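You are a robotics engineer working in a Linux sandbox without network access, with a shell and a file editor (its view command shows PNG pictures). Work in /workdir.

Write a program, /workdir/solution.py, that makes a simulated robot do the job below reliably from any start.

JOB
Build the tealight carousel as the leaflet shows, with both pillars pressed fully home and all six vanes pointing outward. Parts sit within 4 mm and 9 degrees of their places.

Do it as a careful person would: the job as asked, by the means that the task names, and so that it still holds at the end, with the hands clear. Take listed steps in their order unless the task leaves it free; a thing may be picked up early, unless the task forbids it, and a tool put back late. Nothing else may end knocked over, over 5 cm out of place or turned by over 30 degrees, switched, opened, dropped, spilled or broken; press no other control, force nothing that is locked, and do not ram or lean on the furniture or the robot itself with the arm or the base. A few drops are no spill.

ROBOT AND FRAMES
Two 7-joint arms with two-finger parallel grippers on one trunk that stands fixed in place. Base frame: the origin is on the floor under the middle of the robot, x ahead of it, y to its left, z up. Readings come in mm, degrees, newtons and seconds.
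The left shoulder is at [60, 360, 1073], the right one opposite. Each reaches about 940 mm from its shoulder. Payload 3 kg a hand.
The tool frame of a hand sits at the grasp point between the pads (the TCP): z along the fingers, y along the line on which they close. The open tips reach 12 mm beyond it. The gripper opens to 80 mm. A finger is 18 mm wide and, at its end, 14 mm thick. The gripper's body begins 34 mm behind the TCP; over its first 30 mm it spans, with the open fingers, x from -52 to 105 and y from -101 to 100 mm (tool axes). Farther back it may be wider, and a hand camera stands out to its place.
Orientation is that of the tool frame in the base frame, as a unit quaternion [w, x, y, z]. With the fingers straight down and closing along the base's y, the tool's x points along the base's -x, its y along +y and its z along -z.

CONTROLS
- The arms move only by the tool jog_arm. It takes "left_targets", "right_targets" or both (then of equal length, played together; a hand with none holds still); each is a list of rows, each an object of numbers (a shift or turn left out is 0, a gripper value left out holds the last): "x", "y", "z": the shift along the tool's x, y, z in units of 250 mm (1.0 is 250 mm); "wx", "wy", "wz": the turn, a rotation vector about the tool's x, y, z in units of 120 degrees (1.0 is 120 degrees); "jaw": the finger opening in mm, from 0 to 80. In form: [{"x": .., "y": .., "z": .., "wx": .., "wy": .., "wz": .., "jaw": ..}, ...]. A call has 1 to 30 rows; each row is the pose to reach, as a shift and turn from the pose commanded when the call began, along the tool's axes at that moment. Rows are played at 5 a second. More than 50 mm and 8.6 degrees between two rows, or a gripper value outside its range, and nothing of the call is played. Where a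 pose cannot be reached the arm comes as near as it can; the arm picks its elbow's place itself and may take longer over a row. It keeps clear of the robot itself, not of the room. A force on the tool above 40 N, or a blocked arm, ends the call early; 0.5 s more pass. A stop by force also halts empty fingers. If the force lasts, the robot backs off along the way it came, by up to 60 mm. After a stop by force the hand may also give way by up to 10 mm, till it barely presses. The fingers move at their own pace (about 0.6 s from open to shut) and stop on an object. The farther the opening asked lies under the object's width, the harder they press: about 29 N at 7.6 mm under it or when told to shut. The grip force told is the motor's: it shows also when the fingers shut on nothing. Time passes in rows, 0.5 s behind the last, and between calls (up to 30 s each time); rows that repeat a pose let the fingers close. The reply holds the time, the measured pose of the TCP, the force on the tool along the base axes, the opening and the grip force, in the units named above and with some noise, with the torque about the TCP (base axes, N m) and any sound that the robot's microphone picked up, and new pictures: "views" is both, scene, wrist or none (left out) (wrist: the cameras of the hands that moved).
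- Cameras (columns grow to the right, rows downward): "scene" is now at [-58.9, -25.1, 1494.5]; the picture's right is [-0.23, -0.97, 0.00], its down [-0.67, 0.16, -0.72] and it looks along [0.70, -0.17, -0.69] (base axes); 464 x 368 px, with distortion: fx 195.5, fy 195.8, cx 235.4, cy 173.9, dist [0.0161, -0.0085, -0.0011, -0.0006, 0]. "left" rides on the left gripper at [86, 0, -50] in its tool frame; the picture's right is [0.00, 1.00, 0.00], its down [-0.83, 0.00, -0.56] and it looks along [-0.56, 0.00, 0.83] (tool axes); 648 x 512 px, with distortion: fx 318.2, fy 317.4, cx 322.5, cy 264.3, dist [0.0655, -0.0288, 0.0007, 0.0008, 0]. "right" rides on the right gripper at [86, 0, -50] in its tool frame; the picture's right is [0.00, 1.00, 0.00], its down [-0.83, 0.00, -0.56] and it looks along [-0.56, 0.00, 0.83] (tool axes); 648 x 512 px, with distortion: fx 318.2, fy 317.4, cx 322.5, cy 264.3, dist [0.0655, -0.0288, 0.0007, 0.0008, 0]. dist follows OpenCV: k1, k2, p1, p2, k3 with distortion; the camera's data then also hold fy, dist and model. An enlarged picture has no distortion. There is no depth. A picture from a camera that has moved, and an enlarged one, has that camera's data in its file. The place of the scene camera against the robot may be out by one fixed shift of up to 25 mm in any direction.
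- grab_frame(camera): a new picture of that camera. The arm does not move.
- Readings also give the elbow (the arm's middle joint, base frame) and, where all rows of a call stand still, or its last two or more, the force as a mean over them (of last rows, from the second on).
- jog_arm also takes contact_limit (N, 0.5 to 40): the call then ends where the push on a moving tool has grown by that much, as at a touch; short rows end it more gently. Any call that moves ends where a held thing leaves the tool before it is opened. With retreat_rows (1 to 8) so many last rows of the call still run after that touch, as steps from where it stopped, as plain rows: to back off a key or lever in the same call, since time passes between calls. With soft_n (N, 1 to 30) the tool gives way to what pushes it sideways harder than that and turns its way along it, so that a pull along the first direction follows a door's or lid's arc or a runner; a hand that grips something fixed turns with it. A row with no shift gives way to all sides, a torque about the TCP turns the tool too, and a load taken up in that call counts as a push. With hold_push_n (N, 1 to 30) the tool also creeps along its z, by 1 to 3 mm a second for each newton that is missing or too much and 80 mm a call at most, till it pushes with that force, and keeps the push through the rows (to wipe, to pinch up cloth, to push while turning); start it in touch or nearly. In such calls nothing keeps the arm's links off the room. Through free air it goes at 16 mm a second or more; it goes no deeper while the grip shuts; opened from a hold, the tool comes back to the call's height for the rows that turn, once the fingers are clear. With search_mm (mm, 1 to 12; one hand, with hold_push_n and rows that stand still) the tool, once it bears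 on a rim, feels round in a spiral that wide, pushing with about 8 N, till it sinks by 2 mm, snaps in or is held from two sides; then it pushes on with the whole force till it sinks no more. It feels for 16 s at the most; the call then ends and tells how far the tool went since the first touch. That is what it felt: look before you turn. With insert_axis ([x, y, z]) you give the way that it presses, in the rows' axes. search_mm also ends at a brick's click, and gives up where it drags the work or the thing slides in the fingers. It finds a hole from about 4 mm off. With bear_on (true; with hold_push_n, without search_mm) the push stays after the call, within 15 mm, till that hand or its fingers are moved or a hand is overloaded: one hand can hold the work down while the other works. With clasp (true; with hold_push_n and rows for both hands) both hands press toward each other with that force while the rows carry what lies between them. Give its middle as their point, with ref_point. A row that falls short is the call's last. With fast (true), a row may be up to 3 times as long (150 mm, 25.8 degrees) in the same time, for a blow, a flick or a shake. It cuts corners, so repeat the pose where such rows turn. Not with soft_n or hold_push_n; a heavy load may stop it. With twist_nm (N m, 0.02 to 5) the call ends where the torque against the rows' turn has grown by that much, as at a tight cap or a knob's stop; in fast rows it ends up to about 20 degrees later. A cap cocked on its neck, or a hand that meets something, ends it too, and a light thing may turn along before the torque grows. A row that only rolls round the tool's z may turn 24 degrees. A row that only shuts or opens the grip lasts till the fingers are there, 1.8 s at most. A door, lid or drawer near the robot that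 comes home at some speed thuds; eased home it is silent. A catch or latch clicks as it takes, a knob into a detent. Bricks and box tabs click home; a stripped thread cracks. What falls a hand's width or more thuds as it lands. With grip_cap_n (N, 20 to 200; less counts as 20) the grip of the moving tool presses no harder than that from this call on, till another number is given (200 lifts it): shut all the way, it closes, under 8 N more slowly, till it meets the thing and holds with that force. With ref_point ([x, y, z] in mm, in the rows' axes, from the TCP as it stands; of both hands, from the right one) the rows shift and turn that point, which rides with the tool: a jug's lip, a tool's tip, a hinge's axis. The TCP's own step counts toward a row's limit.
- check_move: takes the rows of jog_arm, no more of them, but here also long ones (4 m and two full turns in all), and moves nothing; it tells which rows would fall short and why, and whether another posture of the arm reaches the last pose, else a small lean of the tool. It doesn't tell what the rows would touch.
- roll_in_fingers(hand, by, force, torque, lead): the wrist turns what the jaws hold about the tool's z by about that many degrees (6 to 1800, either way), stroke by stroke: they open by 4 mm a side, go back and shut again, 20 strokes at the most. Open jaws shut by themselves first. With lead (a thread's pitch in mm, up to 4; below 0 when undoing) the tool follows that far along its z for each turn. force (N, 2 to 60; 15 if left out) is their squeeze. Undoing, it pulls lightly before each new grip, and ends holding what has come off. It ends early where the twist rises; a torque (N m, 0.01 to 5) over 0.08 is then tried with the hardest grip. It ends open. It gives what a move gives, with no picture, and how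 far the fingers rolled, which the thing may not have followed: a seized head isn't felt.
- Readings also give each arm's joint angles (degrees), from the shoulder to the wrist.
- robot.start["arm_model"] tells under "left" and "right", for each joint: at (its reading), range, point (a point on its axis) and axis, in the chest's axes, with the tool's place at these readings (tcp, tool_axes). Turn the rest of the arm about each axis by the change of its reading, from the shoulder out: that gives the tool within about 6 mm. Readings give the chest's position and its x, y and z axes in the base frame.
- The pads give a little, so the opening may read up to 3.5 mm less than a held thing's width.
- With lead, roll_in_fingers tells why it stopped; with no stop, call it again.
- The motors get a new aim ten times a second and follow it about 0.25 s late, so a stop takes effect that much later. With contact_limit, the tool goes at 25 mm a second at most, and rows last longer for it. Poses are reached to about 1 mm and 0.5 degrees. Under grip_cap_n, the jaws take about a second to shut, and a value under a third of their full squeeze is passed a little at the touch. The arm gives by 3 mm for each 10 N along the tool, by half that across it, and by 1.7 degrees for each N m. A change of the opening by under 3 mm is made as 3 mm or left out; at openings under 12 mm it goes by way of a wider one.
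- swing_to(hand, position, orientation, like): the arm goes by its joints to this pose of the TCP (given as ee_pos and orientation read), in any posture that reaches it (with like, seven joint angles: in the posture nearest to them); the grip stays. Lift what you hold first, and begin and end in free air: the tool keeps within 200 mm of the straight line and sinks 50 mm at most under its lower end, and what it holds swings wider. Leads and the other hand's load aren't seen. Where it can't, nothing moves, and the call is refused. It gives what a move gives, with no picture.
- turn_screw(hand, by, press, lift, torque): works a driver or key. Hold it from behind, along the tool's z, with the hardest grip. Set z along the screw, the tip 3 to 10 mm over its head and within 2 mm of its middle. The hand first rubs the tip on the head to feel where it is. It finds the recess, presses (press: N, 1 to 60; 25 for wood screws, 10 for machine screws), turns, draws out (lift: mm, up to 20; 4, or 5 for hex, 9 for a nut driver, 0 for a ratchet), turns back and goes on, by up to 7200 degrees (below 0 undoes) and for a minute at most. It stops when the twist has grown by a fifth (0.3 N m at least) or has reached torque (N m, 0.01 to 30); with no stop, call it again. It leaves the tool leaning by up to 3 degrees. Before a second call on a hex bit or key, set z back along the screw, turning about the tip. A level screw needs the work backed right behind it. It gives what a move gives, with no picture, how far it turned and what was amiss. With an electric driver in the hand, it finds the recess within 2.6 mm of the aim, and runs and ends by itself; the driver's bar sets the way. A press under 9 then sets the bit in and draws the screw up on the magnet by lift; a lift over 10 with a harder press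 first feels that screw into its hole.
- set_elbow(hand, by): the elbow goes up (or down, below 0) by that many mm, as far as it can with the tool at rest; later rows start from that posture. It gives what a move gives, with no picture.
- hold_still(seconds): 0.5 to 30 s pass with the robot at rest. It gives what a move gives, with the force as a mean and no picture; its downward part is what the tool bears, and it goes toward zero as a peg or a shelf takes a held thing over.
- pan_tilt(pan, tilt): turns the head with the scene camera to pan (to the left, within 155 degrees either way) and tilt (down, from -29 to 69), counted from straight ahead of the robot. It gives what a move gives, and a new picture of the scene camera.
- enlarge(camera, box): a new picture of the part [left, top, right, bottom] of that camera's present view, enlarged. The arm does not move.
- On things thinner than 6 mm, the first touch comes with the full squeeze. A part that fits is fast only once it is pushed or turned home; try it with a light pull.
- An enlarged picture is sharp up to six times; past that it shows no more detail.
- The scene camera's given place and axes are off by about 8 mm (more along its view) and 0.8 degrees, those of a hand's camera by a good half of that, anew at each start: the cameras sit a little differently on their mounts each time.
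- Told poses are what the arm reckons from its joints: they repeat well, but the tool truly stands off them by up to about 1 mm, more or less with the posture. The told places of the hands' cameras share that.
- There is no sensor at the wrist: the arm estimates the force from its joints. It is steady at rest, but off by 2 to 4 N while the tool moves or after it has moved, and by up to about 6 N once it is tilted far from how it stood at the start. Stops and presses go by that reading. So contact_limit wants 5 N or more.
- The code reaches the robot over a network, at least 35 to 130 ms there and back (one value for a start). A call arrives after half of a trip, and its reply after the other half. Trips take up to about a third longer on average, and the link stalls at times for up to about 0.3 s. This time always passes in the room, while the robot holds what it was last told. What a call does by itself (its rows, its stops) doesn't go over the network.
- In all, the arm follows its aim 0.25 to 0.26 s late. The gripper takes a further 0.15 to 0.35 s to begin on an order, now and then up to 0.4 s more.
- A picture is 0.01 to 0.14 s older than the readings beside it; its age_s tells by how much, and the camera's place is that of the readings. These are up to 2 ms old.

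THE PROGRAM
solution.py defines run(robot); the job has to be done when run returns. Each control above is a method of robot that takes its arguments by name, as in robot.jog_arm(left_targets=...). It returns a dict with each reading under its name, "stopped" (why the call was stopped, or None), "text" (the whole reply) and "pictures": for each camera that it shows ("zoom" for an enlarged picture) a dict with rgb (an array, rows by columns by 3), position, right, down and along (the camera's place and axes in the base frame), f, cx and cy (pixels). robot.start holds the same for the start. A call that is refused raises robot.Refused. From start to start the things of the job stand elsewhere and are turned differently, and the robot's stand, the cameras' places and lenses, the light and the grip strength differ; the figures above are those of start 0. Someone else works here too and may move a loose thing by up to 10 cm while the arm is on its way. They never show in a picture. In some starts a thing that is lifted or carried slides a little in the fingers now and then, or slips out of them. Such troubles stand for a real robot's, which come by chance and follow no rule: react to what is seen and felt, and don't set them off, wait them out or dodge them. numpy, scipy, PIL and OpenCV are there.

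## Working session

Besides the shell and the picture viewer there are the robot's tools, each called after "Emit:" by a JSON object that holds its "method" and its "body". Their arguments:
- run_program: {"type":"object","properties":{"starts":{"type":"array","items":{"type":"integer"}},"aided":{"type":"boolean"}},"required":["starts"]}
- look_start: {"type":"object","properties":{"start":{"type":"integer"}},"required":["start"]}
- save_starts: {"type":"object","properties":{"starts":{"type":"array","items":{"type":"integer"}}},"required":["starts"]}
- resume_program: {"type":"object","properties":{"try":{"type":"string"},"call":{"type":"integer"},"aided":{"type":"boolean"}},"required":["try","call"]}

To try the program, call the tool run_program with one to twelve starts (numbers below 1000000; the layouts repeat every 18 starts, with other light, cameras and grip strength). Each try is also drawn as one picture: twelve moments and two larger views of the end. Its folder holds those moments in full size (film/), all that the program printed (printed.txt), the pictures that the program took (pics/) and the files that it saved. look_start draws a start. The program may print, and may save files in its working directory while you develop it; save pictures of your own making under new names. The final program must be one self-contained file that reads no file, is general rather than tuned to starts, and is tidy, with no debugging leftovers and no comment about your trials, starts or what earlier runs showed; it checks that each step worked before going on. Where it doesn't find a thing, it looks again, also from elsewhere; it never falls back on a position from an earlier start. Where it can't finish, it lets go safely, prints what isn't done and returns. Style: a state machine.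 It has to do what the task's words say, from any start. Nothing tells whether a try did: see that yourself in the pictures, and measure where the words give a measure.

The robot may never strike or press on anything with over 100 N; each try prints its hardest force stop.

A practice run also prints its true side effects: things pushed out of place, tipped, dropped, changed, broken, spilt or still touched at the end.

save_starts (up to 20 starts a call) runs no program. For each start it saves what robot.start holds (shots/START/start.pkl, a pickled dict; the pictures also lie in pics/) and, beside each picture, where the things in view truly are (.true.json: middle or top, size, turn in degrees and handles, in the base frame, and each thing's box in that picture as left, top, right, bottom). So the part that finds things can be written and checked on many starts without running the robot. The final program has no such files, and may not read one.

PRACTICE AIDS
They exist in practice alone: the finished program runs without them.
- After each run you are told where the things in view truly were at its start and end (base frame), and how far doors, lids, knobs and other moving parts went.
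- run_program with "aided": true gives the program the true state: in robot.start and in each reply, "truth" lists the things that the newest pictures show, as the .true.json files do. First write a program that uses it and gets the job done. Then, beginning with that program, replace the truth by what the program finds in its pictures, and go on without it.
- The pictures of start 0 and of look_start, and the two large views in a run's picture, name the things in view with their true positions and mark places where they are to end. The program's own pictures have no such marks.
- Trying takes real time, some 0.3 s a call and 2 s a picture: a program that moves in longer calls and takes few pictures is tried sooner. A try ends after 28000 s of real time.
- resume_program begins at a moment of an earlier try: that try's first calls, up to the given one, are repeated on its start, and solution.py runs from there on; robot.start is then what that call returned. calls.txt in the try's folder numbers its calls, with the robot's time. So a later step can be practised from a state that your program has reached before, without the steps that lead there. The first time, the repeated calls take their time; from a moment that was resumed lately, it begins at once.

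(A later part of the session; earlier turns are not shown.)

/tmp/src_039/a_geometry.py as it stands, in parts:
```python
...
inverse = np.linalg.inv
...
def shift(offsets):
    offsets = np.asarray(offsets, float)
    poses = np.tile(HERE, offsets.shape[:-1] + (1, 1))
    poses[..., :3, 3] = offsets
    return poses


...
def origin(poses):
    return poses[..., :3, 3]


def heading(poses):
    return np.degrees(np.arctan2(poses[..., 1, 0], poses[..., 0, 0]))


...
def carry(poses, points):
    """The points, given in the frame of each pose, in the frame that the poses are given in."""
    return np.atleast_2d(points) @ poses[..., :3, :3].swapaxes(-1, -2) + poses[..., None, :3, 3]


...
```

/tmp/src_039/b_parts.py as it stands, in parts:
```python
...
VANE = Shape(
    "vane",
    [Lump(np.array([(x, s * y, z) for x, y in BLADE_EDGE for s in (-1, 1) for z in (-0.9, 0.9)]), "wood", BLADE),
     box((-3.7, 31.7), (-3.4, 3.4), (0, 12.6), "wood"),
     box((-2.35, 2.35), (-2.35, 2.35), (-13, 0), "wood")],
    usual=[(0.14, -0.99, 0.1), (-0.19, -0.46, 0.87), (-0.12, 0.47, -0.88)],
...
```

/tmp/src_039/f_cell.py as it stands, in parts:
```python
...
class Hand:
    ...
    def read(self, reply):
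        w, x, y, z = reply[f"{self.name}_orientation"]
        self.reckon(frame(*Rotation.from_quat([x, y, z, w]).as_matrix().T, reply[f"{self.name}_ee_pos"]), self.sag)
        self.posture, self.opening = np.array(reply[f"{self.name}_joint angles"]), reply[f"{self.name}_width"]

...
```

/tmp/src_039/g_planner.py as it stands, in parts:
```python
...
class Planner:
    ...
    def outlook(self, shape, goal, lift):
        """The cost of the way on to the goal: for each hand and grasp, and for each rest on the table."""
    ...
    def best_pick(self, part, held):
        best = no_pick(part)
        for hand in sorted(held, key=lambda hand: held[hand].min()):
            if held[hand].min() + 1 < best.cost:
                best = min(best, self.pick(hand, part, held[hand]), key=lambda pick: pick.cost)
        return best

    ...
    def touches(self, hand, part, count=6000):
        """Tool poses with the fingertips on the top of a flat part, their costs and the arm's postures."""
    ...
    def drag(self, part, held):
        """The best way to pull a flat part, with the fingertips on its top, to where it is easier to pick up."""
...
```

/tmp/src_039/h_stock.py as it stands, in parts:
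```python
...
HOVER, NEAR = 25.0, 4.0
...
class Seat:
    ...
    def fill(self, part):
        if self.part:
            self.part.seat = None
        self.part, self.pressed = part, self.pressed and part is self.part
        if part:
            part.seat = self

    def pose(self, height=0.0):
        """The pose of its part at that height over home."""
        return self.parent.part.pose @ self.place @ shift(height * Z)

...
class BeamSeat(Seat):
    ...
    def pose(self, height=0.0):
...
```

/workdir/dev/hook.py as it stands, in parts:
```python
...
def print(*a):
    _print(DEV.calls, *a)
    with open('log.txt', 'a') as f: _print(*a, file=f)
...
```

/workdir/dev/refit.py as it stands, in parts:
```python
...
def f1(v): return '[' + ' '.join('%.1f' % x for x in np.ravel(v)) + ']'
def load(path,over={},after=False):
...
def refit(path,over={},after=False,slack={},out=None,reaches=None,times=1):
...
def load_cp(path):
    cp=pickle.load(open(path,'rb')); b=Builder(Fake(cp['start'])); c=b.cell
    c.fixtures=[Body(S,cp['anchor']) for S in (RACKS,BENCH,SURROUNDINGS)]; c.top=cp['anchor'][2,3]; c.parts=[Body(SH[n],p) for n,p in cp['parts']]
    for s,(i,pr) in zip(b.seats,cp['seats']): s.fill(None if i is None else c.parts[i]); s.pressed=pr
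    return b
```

View /workdir/dev/mont.png

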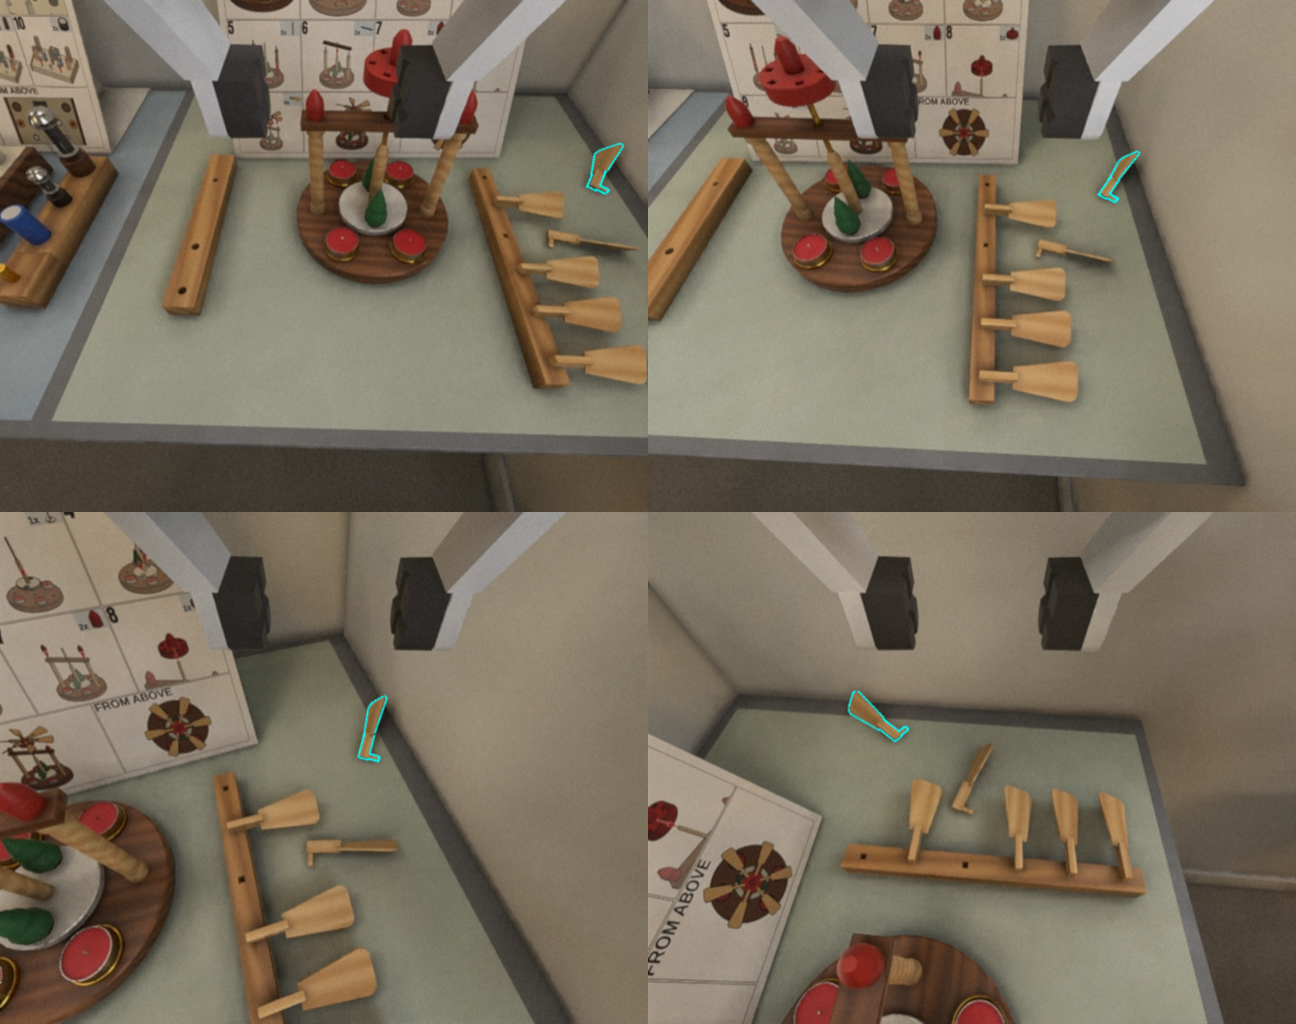

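```bash
cd /workdir; cat > dev/t95.py <<'E'
exec(open('/workdir/dev/refit.py').read())
import time
d=pickle.load(open('/workdir/dev/s97.pkl','rb'))
before=[p for n,p in d['parts'] if n=='vane' and p[1,3]<-540][0]
print('before',f1(origin(before)),'yaw %.1f'%heading(before),'tip',f1(carry(before,88*X)))
a=d['after']; print('after',f1(origin(a)),'yaw %.1f'%heading(a),'tip',f1(carry(a,88*X)))
t=d['tool']@shift(53*Z); print('tool',f1(origin(t)),t[:3,:3].T.round(2).tolist()); print('tool in before',f1(origin(inverse(before)@t)),'in after',f1(origin(inverse(a)@t)))
print('closing in before',(inverse(before)@t)[:3,1].round(2),'after',(inverse(a)@t)[:3,1].round(2))
cps=sorted(glob.glob('/workdir/runs/037_start79/cp*.pkl'))
b=load_cp(cps[-1]); c=b.cell; P=b.planner
print(f1(origin(c.fixtures[0].pose)),f1(origin(d['anchor'])))
off=shift(origin(c.fixtures[0].pose)-origin(d['anchor']))
seat=b.seats[-1]; v=seat.part; seat.fill(None); v.pose=off@a
held,lying=P.outlook(VANE,seat.pose(),seat.depth+HOVER)
t0=time.time(); p=P.best_pick(v,held); print('pick',p.cost,p.width,time.time()-t0)
t0=time.time(); g=P.drag(v,held); print('drag',g.cost,g.pull,time.time()-t0)
for h in c.hands:
    tools,costs,q=P.touches(h,v); print(h.name,len(costs),np.sort(costs)[:5])
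E
python3 dev/t95.py
```

```text
before [852.6 -568.2 742.8] yaw 7.1 tip [939.3 -557.4 752.9]
after [881.7 -587.4 742.7] yaw -33.9 tip [954.2 -636.1 753.6]
tool [866.2 -556.8 756.2] [[0.75, -0.57, 0.33], [-0.6, -0.8, -0.0], [0.27, -0.2, -0.94]]
tool in before [16.3 -10.3 10.9] in after [-28.0 -15.0 18.6]
closing in before [-0.7 -0.2 -0.7] after [-0.1 -0.1 -1. ]
[794.2 -24.7 739.4] [794.3 -24.2 738.2]
pick 117.94200709209036 12.8 0.3594508171081543
drag inf None 0.24389910697937012
left 0 []
right 258 [inf inf inf inf inf]
```

```bash
cd /workdir; for f in $(grep -l SQUARE_UP runs/0{2,3}*/log.txt); do echo "$f"; grep -E "APPROACH|SQUARE_UP|search vane|passed its|While" $f | grep -B1 -A4 SQUARE_UP | cut -c1-160 | awk '/SQUARE_UP/{s=1;next} {print} s&&/APPROACH/{exit}'; done 2>&1 | sed 's/colour.*doubt//' | tail -90
```

```text
runs/025_start10/log.txt
625  996s APPROACH right vane cost 15.0 at [892.1 -558.1 757.3] tilt 34 w 1.8 skew [11.2 0.0 42.7] part tilt 82
672 1101s    search vane  0.00 [968.9 -581.6 744.0] tilt 84
672 1101s APPROACH right vane cost 11.4 at [898.1 -561.2 759.2] tilt 36 w 1.8 skew [12.4 -0.0 23.1] part tilt 84
runs/026_start11/log.txt
675 1062s APPROACH right vane cost 18.8 at [729.1 -575.0 756.3] tilt 15 w 12.8 skew [22.0 -0.0 52.1] part tilt 84
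719 1157s    search vane  0.00 [727.4 -583.7 744.3] tilt 84
719 1157s APPROACH right vane cost 14.3 at [745.5 -585.1 757.1] tilt 11 w 12.8 skew [16.4 0.0 32.1] part tilt 84
runs/026_start16/log.txt
549  851s APPROACH right vane cost 20.1 at [922.2 -542.6 757.2] tilt 37 w 1.8 skew [-4.0 0.0 -56.6] part tilt 82
598  954s    search vane  0.00 [852.9 -524.7 743.3] tilt 83
598  954s APPROACH right vane cost 15.7 at [775.2 -565.1 759.0] tilt 23 w 1.8 skew [-15.0 -0.0 -38.4] part tilt 83
runs/026_start4/log.txt
563  893s APPROACH right vane cost 14.6 at [596.2 -558.7 755.4] tilt 2 w 12.8 skew [8.8 -0.0 45.0] part tilt 84
605  972s    search vane  0.00 [581.1 -552.2 743.5] tilt 83
605  972s APPROACH right vane cost 9.5 at [598.2 -559.4 755.2] tilt 1 w 12.8 skew [7.5 0.0 7.3] part tilt 83
runs/029_start25/log.txt
611  978s APPROACH right vane cost 15.8 at [868.6 -556.5 754.5] tilt 18 w 12.8 skew [-20.6 -0.0 40.2] part tilt 83
654 1057s    search vane  0.00 [862.3 -564.0 743.0] tilt 84
654 1057s APPROACH right vane cost 17.1 at [878.2 -559.7 755.3] tilt 22 w 12.8 skew [-22.0 0.0 38.5] part tilt 84
runs/029_start28/log.txt
558  883s APPROACH right vane cost 15.9 at [892.8 -559.0 755.4] tilt 33 w 1.8 skew [12.0 -0.0 48.0] part tilt 82
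603  968s    search vane  0.00 [966.2 -588.0 743.6] tilt 83
603  968s APPROACH right vane cost 12.1 at [897.0 -562.1 758.0] tilt 35 w 1.8 skew [16.3 -0.0 24.4] part tilt 83
runs/032_start37/log.txt
625 1008s APPROACH right vane cost 10.7 at [926.4 -438.7 764.3] tilt 35 w 6.5 skew [8.5 -0.0 -48.4] part tilt 28
674 1103s    search vane  0.00 [926.4 -430.5 752.3] tilt 29
674 1103s APPROACH right vane cost 1.4 at [829.1 -424.5 777.5] tilt 4 w 6.5 skew [0.0 0.0 0.0] part tilt 4
runs/032_start40/log.txt
625 1016s APPROACH right vane cost 14.5 at [595.2 -560.0 755.6] tilt 3 w 12.8 skew [9.8 0.0 44.7] part tilt 84
672 1118s    search vane  0.00 [578.1 -551.8 744.1] tilt 84
672 1118s APPROACH right vane cost 9.6 at [594.9 -558.6 756.2] tilt 4 w 12.8 skew [6.1 -0.0 3.1] part tilt 84
runs/032_start47/log.txt
590  936s APPROACH right vane cost 17.3 at [729.6 -575.7 757.1] tilt 2 w 12.8 skew [-10.0 0.0 -53.2] part tilt 84
638 1038s    search vane  0.00 [728.2 -590.1 745.1] tilt 84
638 1038s APPROACH right vane cost 9.2 at [731.6 -571.9 756.5] tilt 2 w 12.8 skew [-4.2 -0.0 -5.5] part tilt 84
runs/033_start37/log.txt
626 1010s APPROACH right vane cost 12.8 at [927.4 -443.6 764.6] tilt 38 w 6.5 skew [11.3 0.0 -45.3] part tilt 28
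674 1106s    search vane  0.00 [934.1 -439.0 752.0] tilt 29
674 1106s APPROACH right vane cost 1.5 at [829.2 -424.7 777.4] tilt 4 w 6.5 skew [0.0 0.0 0.0] part tilt 4
runs/035_start58/log.txt
872 1386s APPROACH right vane cost 17.6 at [596.4 -559.8 756.2] tilt 7 w 12.8 skew [14.7 0.0 39.5] part tilt 83
918 1485s    search vane  0.00 [589.4 -559.5 744.1] tilt 83
918 1485s APPROACH right vane cost 9.6 at [604.3 -570.1 755.9] tilt 3 w 12.8 skew [6.5 -0.0 4.1] part tilt 83
runs/035_start61/log.txt
566  862s APPROACH right vane cost 18.6 at [869.4 -558.5 755.3] tilt 20 w 12.8 skew [-22.0 0.0 39.0] part tilt 84
573  901s    STOP jog_arm stopped in row 2 (right hand): the force on the tool passed its limit at 40 N (the readings are from after the
609  950s    search vane  0.00 [871.1 -571.3 743.9] tilt 83
609  950s APPROACH right vane cost 10.2 at [884.1 -578.0 754.5] tilt 32 w 12.8 skew [-5.4 -0.0 -3.7] part tilt 83
runs/035_start64/log.txt
637  959s APPROACH right vane cost 18.3 at [893.4 -559.5 757.0] tilt 35 w 1.8 skew [10.2 0.0 47.3] part tilt 82
684 1058s    search vane  0.00 [969.3 -574.5 743.6] tilt 83
684 1058s APPROACH right vane cost 13.0 at [896.0 -560.5 758.2] tilt 34 w 1.8 skew [15.2 -0.0 28.4] part tilt 83
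runs/035_start65/log.txt
630 1053s APPROACH right vane cost 20.8 at [731.3 -575.5 757.4] tilt 3 w 12.8 skew [-10.7 -0.0 -53.7] part tilt 83
678 1159s    search vane  0.00 [734.6 -590.1 743.6] tilt 84
678 1159s APPROACH right vane cost 9.2 at [733.4 -571.5 754.8] tilt 1 w 12.8 skew [-6.3 -0.0 0.4] part tilt 84
runs/037_start70/log.txt
568  881s APPROACH right vane cost 23.0 at [924.6 -543.1 759.4] tilt 38 w 1.8 skew [-1.7 0.0 -56.8] part tilt 81
616  985s    search vane  0.18 [864.0 -524.9 745.9] tilt 83
616  985s APPROACH right vane cost 1.5 at [777.4 -420.7 778.9] tilt 3 w 6.5 skew [0.0 0.0 0.0] part tilt 3
runs/037_start79/log.txt
560  883s APPROACH right vane cost 18.3 at [867.0 -556.4 755.0] tilt 15 w 12.8 skew [-18.8 0.0 41.3] part tilt 83
609  984s    search vane  0.00 [864.0 -562.2 743.5] tilt 84
609  984s APPROACH right vane cost 11.2 at [878.5 -561.1 754.0] tilt 34 w 12.8 skew [-12.0 0.0 7.0] part tilt 84
runs/038_start82/log.txt
639 1042s APPROACH right vane cost 17.9 at [893.0 -558.8 757.6] tilt 35 w 1.8 skew [10.5 0.0 47.3] part tilt 82
686 1144s    search vane  0.00 [967.0 -595.2 745.0] tilt 83
686 1144s APPROACH right vane cost 12.0 at [900.3 -563.9 759.2] tilt 35 w 1.8 skew [18.1 0.0 21.0] part tilt 83
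runs/038_start83/log.txt
728 1246s APPROACH right vane cost 20.2 at [731.1 -575.9 756.0] tilt 2 w 12.8 skew [-8.9 0.0 -54.7] part tilt 83
772 1342s    search vane  0.00 [732.2 -590.8 743.7] tilt 84
772 1342s APPROACH right vane cost 9.4 at [735.4 -572.2 755.3] tilt 1 w 12.8 skew [-4.9 0.0 -1.9] part tilt 84
runs/038_start88/log.txt
603  973s APPROACH right vane cost 22.3 at [924.1 -542.6 758.3] tilt 38 w 1.8 skew [-2.4 0.0 -56.7] part tilt 81
651 1080s    search vane  0.00 [851.6 -523.1 744.0] tilt 83
651 1080s APPROACH right vane cost 17.9 at [827.8 -569.9 755.5] tilt 16 w 12.8 skew [5.0 -0.0 47.2] part tilt 83
```

```bash
cd /workdir && md5sum solution.py /tmp/final_039.py && ls src dev | head -150 && grep -n "square" src/*.py
```

```text
4990ceee72f242c62acb97d44fcef949  solution.py
4990ceee72f242c62acb97d44fcef949  /tmp/final_039.py
dev:
a.log
b.log
ba.py
bal.py
cal18.pkl
col.pkl
dbgway.py
dims.py
dry.py
e1.py
e2.py
e3.py
e4.py
e5.py
e6.py
ed.py
fail11.pkl
fail16.pkl
fail6.pkl
hook.py
kin.py
lay0.pkl
lay1.pkl
lay10.pkl
lay11.pkl
lay12.pkl
lay13.pkl
lay14.pkl
lay15.pkl
lay16.pkl
lay17.pkl
lay2.pkl
lay3.pkl
lay4.pkl
lay5.pkl
lay6.pkl
lay7.pkl
lay8.pkl
lay9.pkl
lg.py
lib.py
lib0.py
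m1.png
meas.py
mont.png
mont.py
new0.pkl
new1.pkl
new10.pkl
new11.pkl
new12.pkl
new13.pkl
new14.pkl
new15.pkl
new16.pkl
new17.pkl
new2.pkl
new3.pkl
new4.pkl
new5.pkl
new6.pkl
new7.pkl
new8.pkl
new9.pkl
par.sh
refit.py
s97.pkl
spot.py
stat.py
sw.pkl
t1.py
t10.py
t11.py
t12.py
t13.py
t14.py
t15.py
t16.py
t17.py
t18.py
t19.py
t2.py
t20.py
t21.py
t22.py
t23.py
t24.py
t25.py
t26.py
t27.py
t28.py
t29.py
t3.py
t30.py
t31.py
t32.py
t33.py
t34.py
t35.py
t4.py
t40.py
t41.py
t42.py
t43.py
t44.py
t45.py
t46.py
t47.py
t48.py
t49.py
t5.py
t50.py
t51.py
t52.py
t53.py
t54.py
t55.py
t56.py
t57.py
t58.py
t59.py
t6.py
t60.py
t61.py
t62.py
t63.py
t64.py
t65.py
t66.py
t67.py
t68.py
t69.py
t7.py
t70.py
t71.py
t72.py
t73.py
t74.py
t75.py
t76.py
t8.py
t80.py
t81.py
t82.py
t83.py
t84.py
t85.py
t86.py
t87.py
src/a_geometry.py:159:    centres, reaches = np.ascontiguousarray(origin(movers.poses)), np.square(length(movers.halves) + cap)
src/b_parts.py:27:def square_hole(side, pose, chamfer=1.0):
src/b_parts.py:173:    [square_hole(5.2, seat) for seat in VANE_SEATS],
src/c_vision.py:177:    stiffness = 1 / np.square(np.array(spreads, float).ravel())
src/c_vision.py:202:                weights = scores / (1 + np.square(errors / max(width, 0.6 * pixel))) ** 2
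src/c_vision.py:211:                weighted = jacobian.T * weight / np.square(0.3 + 1.5 * pixel)
src/e_arm.py:50:        return (np.square((postures - self.easy) / self.spread) + np.exp(-room / 8)).sum(-1)
src/f_cell.py:77:        plane *= 1 + np.polyval([self.lens["dist"][1], self.lens["dist"][0], 0], np.square(plane).sum(1))[:, None]
src/g_planner.py:39:        costs[keep] = crowding(gaps - 4, 0) + np.square((apart[keep] - 115) / 60)
src/g_planner.py:248:            costs = (grasps.costs + onward)[kind] + np.square(variations / scales).sum(1) + slant(tools) / 90
src/g_planner.py:251:                costs += 3 * np.exp(-np.square(step_between(failed, tools) / 25).sum(1))
src/g_planner.py:280:        others, costs = joined([body.solids for body in cell.at_rest(part)]), np.square(asides / 4)
src/g_planner.py:468:            costs += self.follow(hand, postures, way + [backed(way[-1])], width + PLAY, part) + np.square(pitches / 20)
src/g_planner.py:480:            costs += np.square(pitches / 12)
src/g_planner.py:509:            costs += 1.5 * np.square(unit(eyes - centre) @ shunned)
src/i_machine.py:91:        return self.square_up if pick.skew[2] > MOST_TWIST else self.grasp
src/i_machine.py:93:    def square_up(self):
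```

```bash
cd /workdir && sed -n 1,215p src/i_machine.py
```

```text
# ---------------------------------------------------------------------------------------------------------------------
# The state machine
# ---------------------------------------------------------------------------------------------------------------------

TOUCH, PRESS, DRAG_PUSH = 8.0, 30.0, 5.0
MOST_ASIDE, SPINDLE_PLAY = 2.3, 1.2
MOST_TRIES, MOST_SPINS, MOST_MISHAPS, MOST_STEPS = 14, 5, 25, 600
# Where an insertion is tried in turn: along and across the sight of the camera that looks on from the side.
TRIALS = [(0, 0), (0, 0), (2, 0), (-2, 0), (0, 2), (0, -2), (4, 0), (-4, 0), (0, 4), (0, -4)]
# Where the parts that spin freely are taken to turn them: height and width.
SPIN_GRIPS = {TURNTABLE: (SPINDLE_TOP - 6, 5.6), HUB: (HUB_TOP + 27.5, 16.0)}


class Builder:
    """Each state is a method that does one step, checks it and returns the next state."""

    def __init__(self, robot):
        self.cell = Cell(robot)
        self.seats = leaflet()
        self.stock, self.planner = Stock(self.cell, self.seats), Planner(self.cell)
        self.seat = self.hand = self.plan = self.outlook = None
        self.tries, self.spins, self.mishaps, self.inspected = Counter(), Counter(), 0, False

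    def run(self):
        state, steps = self.survey, 0
        while state:
            steps += 1
            try:
                state = state() if steps < MOST_STEPS and self.mishaps < MOST_MISHAPS else self.finish()
            except Exception as mishap:
                print(f"While in state '{state.__name__}': {mishap}.")
                self.mishaps += 1
                state = self.recover

    # States

    def survey(self):
        self.stock.survey()
        if not self.seats[0].part:
            raise Mishap("the base is not in sight")
        self.inspected = True
        return self.survey if any(map(self.stock.is_missing, KIT)) and self.stock.surveys % 3 else self.choose

    def choose(self):
        """Settles on the next step of the leaflet."""
        cell = self.cell
        seat = self.seat = self.next_seat()
        if seat and not seat.part:
            self.outlook = self.planner.outlook(seat.shape, seat.pose(), seat.depth + HOVER)
        for hand in cell.hands:
            if hand.load:
                self.hand = hand
                return self.route
        if seat is None:
            return self.survey if not self.inspected else self.spin if self.spin_needed() else self.finish
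        if self.spin_needed():
            return self.spin
        self.tries[seat] += 1
        return self.finish if self.tries[seat] > MOST_TRIES else self.press if seat.part else self.single_out

    def single_out(self):
        """Settles on a part for the seat, and on what has to be done first so that it can be picked up."""
        cell, planner, shape, held = self.cell, self.planner, self.seat.shape, self.outlook[0]
        parts = [part for part in cell.parts if part.shape is shape and not part.seat]
        if not parts:
            raise Mishap(f"no {shape.name} is in sight")
        goals = [seat.pose() for seat in self.seats if seat.shape is shape and not seat.part]
        pick = planner.next_pick(parts, goals, held)
        if self.finds_clearing(cell.lying_on(pick.part)):
            return self.approach
        if pick.cost > least_cost(held) + AWKWARD:
            self.plan = planner.drag(pick.part, held)
            if self.plan.cost < min(pick.cost, BLOCKED):
                return self.drag
        self.plan = pick
        if pick.cost >= BLOCKED and not self.finds_clearing(planner.in_the_way(pick.part, held, cell.parts)):
            raise Mishap(f"there is no way to get at a {shape.name}")
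        return self.approach

    def approach(self):
        """Brings the open hand before the part, and looks whether that lies as it was thought to."""
        cell, pick = self.cell, self.plan
        hand, part, expected = pick.hand, pick.part, pick.part.pose @ pick.approach
        cell.set_jaws(hand, pick.opening + PLAY)
        self.go_near(hand, backed(expected), pick.posture)
        self.look_at(hand, part)
        self.hand, self.inspected = hand, False
        if length(step_between(expected, part.pose @ pick.approach)) > 6:
            return self.choose
        self.plan = self.planner.eased(pick)
        return self.square_up if pick.skew[2] > MOST_TWIST else self.grasp

    def square_up(self):
        """Turns a part that lies too much askew for a grasp, by half shutting the fingers around it."""
        cell, pick = self.cell, self.plan
        cell.slide_freely(pick.hand, backed(pick.part.pose @ pick.approach, 2.0), 5.0, contact_limit=TOUCH)
        cell.set_jaws(pick.hand, span(pick.width, pick.skew[0], 5.0))
        self.open_and_leave(pick.hand)
        cell.parts.remove(pick.part)
        return self.survey

    def drag(self):
        """Pulls a flat part out of a corner."""
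        cell, (_, touch, pull) = self.cell, self.plan
        hand, part = touch.hand, touch.part
        cell.set_jaws(hand, 0)
        self.go_near(hand, backed(part.pose @ touch.approach), touch.posture)
        self.look_at(hand, part)
        cell.slide_freely(hand, raised(part.pose @ touch.approach, 3.0), 5.0, contact_limit=TOUCH)
        cell.press_down(hand, DRAG_PUSH, np.zeros(3), 8)
        cell.press_down(hand, DRAG_PUSH, pull, 25)
        cell.slide(hand, raised(hand.tool, DRAG_LIFT), 5.0)
        cell.slide(hand, backed(hand.tool, BACK_OFF - DRAG_LIFT))
        cell.parts.remove(part)
        return self.survey

    def grasp(self):
        cell, pick, hand, part = self.cell, self.plan, self.hand, self.plan.part
        self.planner.failures.append(part.pose @ pick.approach)
        self.close_on(hand, part, pick.approach, pick.width)
        part.pose = hand.tool @ inverse(pick.grip)
        hand.take(part)
        cell.slide_freely(hand, raised(hand.tool), 8.0)
        roll, _, twist = pick.skew
        if not self.sees_load(hand, np.add(IN_FINGERS, (twist / 20, roll / 20, 0, roll / 4, 0, twist / 4))):
            cell.slide(hand, raised(hand.tool, -LIFT), 4.0, contact_limit=TOUCH)
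            self.let_go(hand)
            raise Mishap(f"the {part.shape.name} didn't lie in the fingers as it should")
        self.planner.failures.pop()
        return self.route

    def route(self):
        """Chooses for the load between its seat, a stop on the table and the other hand."""
        planner, hand, seat = self.planner, self.hand, self.seat
        shape, other = hand.load.shape, self.cell.other(hand)
        if seat is None or seat.shape is not shape or seat.part:
            options = [(planner.stop(hand), self.put_down)]
        else:
            held, lying = self.outlook
            spins = GRASPS[shape].spins
            needs_spin = (shape in SPIN_GRIPS) * (heading(spins).round() % (360 / max(shape.symmetry, 1)) != 0)
            options = [(planner.seating(hand, seat.pose() @ spins, 3.0 * needs_spin, seat.depth + HOVER), self.insert)]
            if STOP_COST + lying.min(initial=np.inf) < options[0][0].cost:
                options.append((planner.stop(hand, lying), self.put_down))
            if SWAP_COST + held[other].min() < min(plan.cost for plan, _ in options):
                options.append((planner.swap(hand, held), self.hand_over))
        self.plan, state = min(options, key=lambda option: option[0].cost)
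        if self.plan.cost >= BLOCKED:
            raise Mishap(f"there is no way on for the {shape.name}")
        return state

    def put_down(self):
        hand, move, part, grip = self.hand, self.plan, self.hand.load, self.hand.grip
        self.go_near(hand, raised(move.pose) @ grip, move.posture)
        if self.sees_load(hand) and length(step_between(grip, hand.grip)) > 12:
            return self.choose
        self.cell.slide(hand, raised(move.pose, -1.5) @ hand.grip, 4.0, contact_limit=TOUCH)
        self.let_go(hand)
        part.pose = raised(part.shape.grounded(move.pose), self.cell.top)
        return self.choose

    def hand_over(self):
        cell, swap, giver, part = self.cell, self.plan, self.hand, self.hand.load
        taker = cell.other(giver)
        cell.set_jaws(taker, swap.width + PLAY)
        cell.travel(giver, swap.giver)
        cell.travel(taker, swap.taker)
        self.stock.register(taker, part)
        if not self.sees(taker, part, (2, 2, 2, 2, 6, 2), giver):
            raise Mishap(f"the {part.shape.name} can't be made out between the hands")
        self.close_on(taker, part, swap.grip, swap.width)
        giver.drop()
        taker.take(part)
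        self.hand = taker
        self.open_and_leave(giver)
        self.sees(taker, part, IN_FINGERS)
        cell.park(giver)
        return self.route

    def insert(self):
        """Lines the load up over each gate of its seat and lowers it through, feeling for anything in the way."""
        cell, hand, seat, move = self.cell, self.hand, self.seat, self.plan
        spin = inverse(seat.pose()) @ move.pose

        def tool_at(height, offset=(0, 0, 0)):
            return shift(offset) @ seat.pose(height) @ spin @ hand.grip

        def line_up(gate, offset):
            for _ in range(3):
                cell.slide_freely(hand, tool_at(gate + NEAR, offset), 5.0, contact_limit=2 * TOUCH)
                self.measure_seat(hand.load, gate)
                error = step_between(tool_at(gate + NEAR, offset) @ inverse(hand.grip), hand.load.pose)
                if length(error * (1, 1, 0, 0.4, 0.4, 0.2)) < 0.7:
                    break

        def passes(gate, goal, offset):
            line_up(gate, offset)
            if goal > 0:
                cell.slide(hand, tool_at(gate - 8, offset), 2.0, contact_limit=TOUCH)
            if goal < 0 or seat.misfit(hand.load.pose)[1] < gate - 6:
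                cell.slide(hand, tool_at(goal, offset), 2.0, contact_limit=TOUCH * (2 if seat.shape is PILLAR else 1))
            return seat.misfit(hand.load.pose)[1] < max(goal, 0) + seat.drop

        hover = tool_at(seat.depth + HOVER)
        # From straight above, the beam hides its pins from the hand's own camera.
        self.go_near(hand, shift(-50 * X) @ hover @ shift(35 * X) if seat.shape is BEAM else hover, move.posture)
        self.stock.register(hand)
        if seat.shape is BEAM:
            self.stock.measure({guide.part: BUILT_IN[guide.shape] for guide in seat.guides}, [hand], seat.sights())
            cell.slide_freely(hand, tool_at(seat.depth + HOVER), contact_limit=2 * TOUCH)
        self.post_observer(hand, move.posture)
        self.measure_seat(hand.load, seat.depth + HOVER / 2)
        if length(step_between(hand.tool, tool_at(seat.depth + HOVER))) > 18:
            raise Mishap(f"the {seat.shape.name} or its place has moved")
        sight = unit((origin(seat.pose()) - origin(cell.other(hand).camera)) * (1, 1, 0))
```

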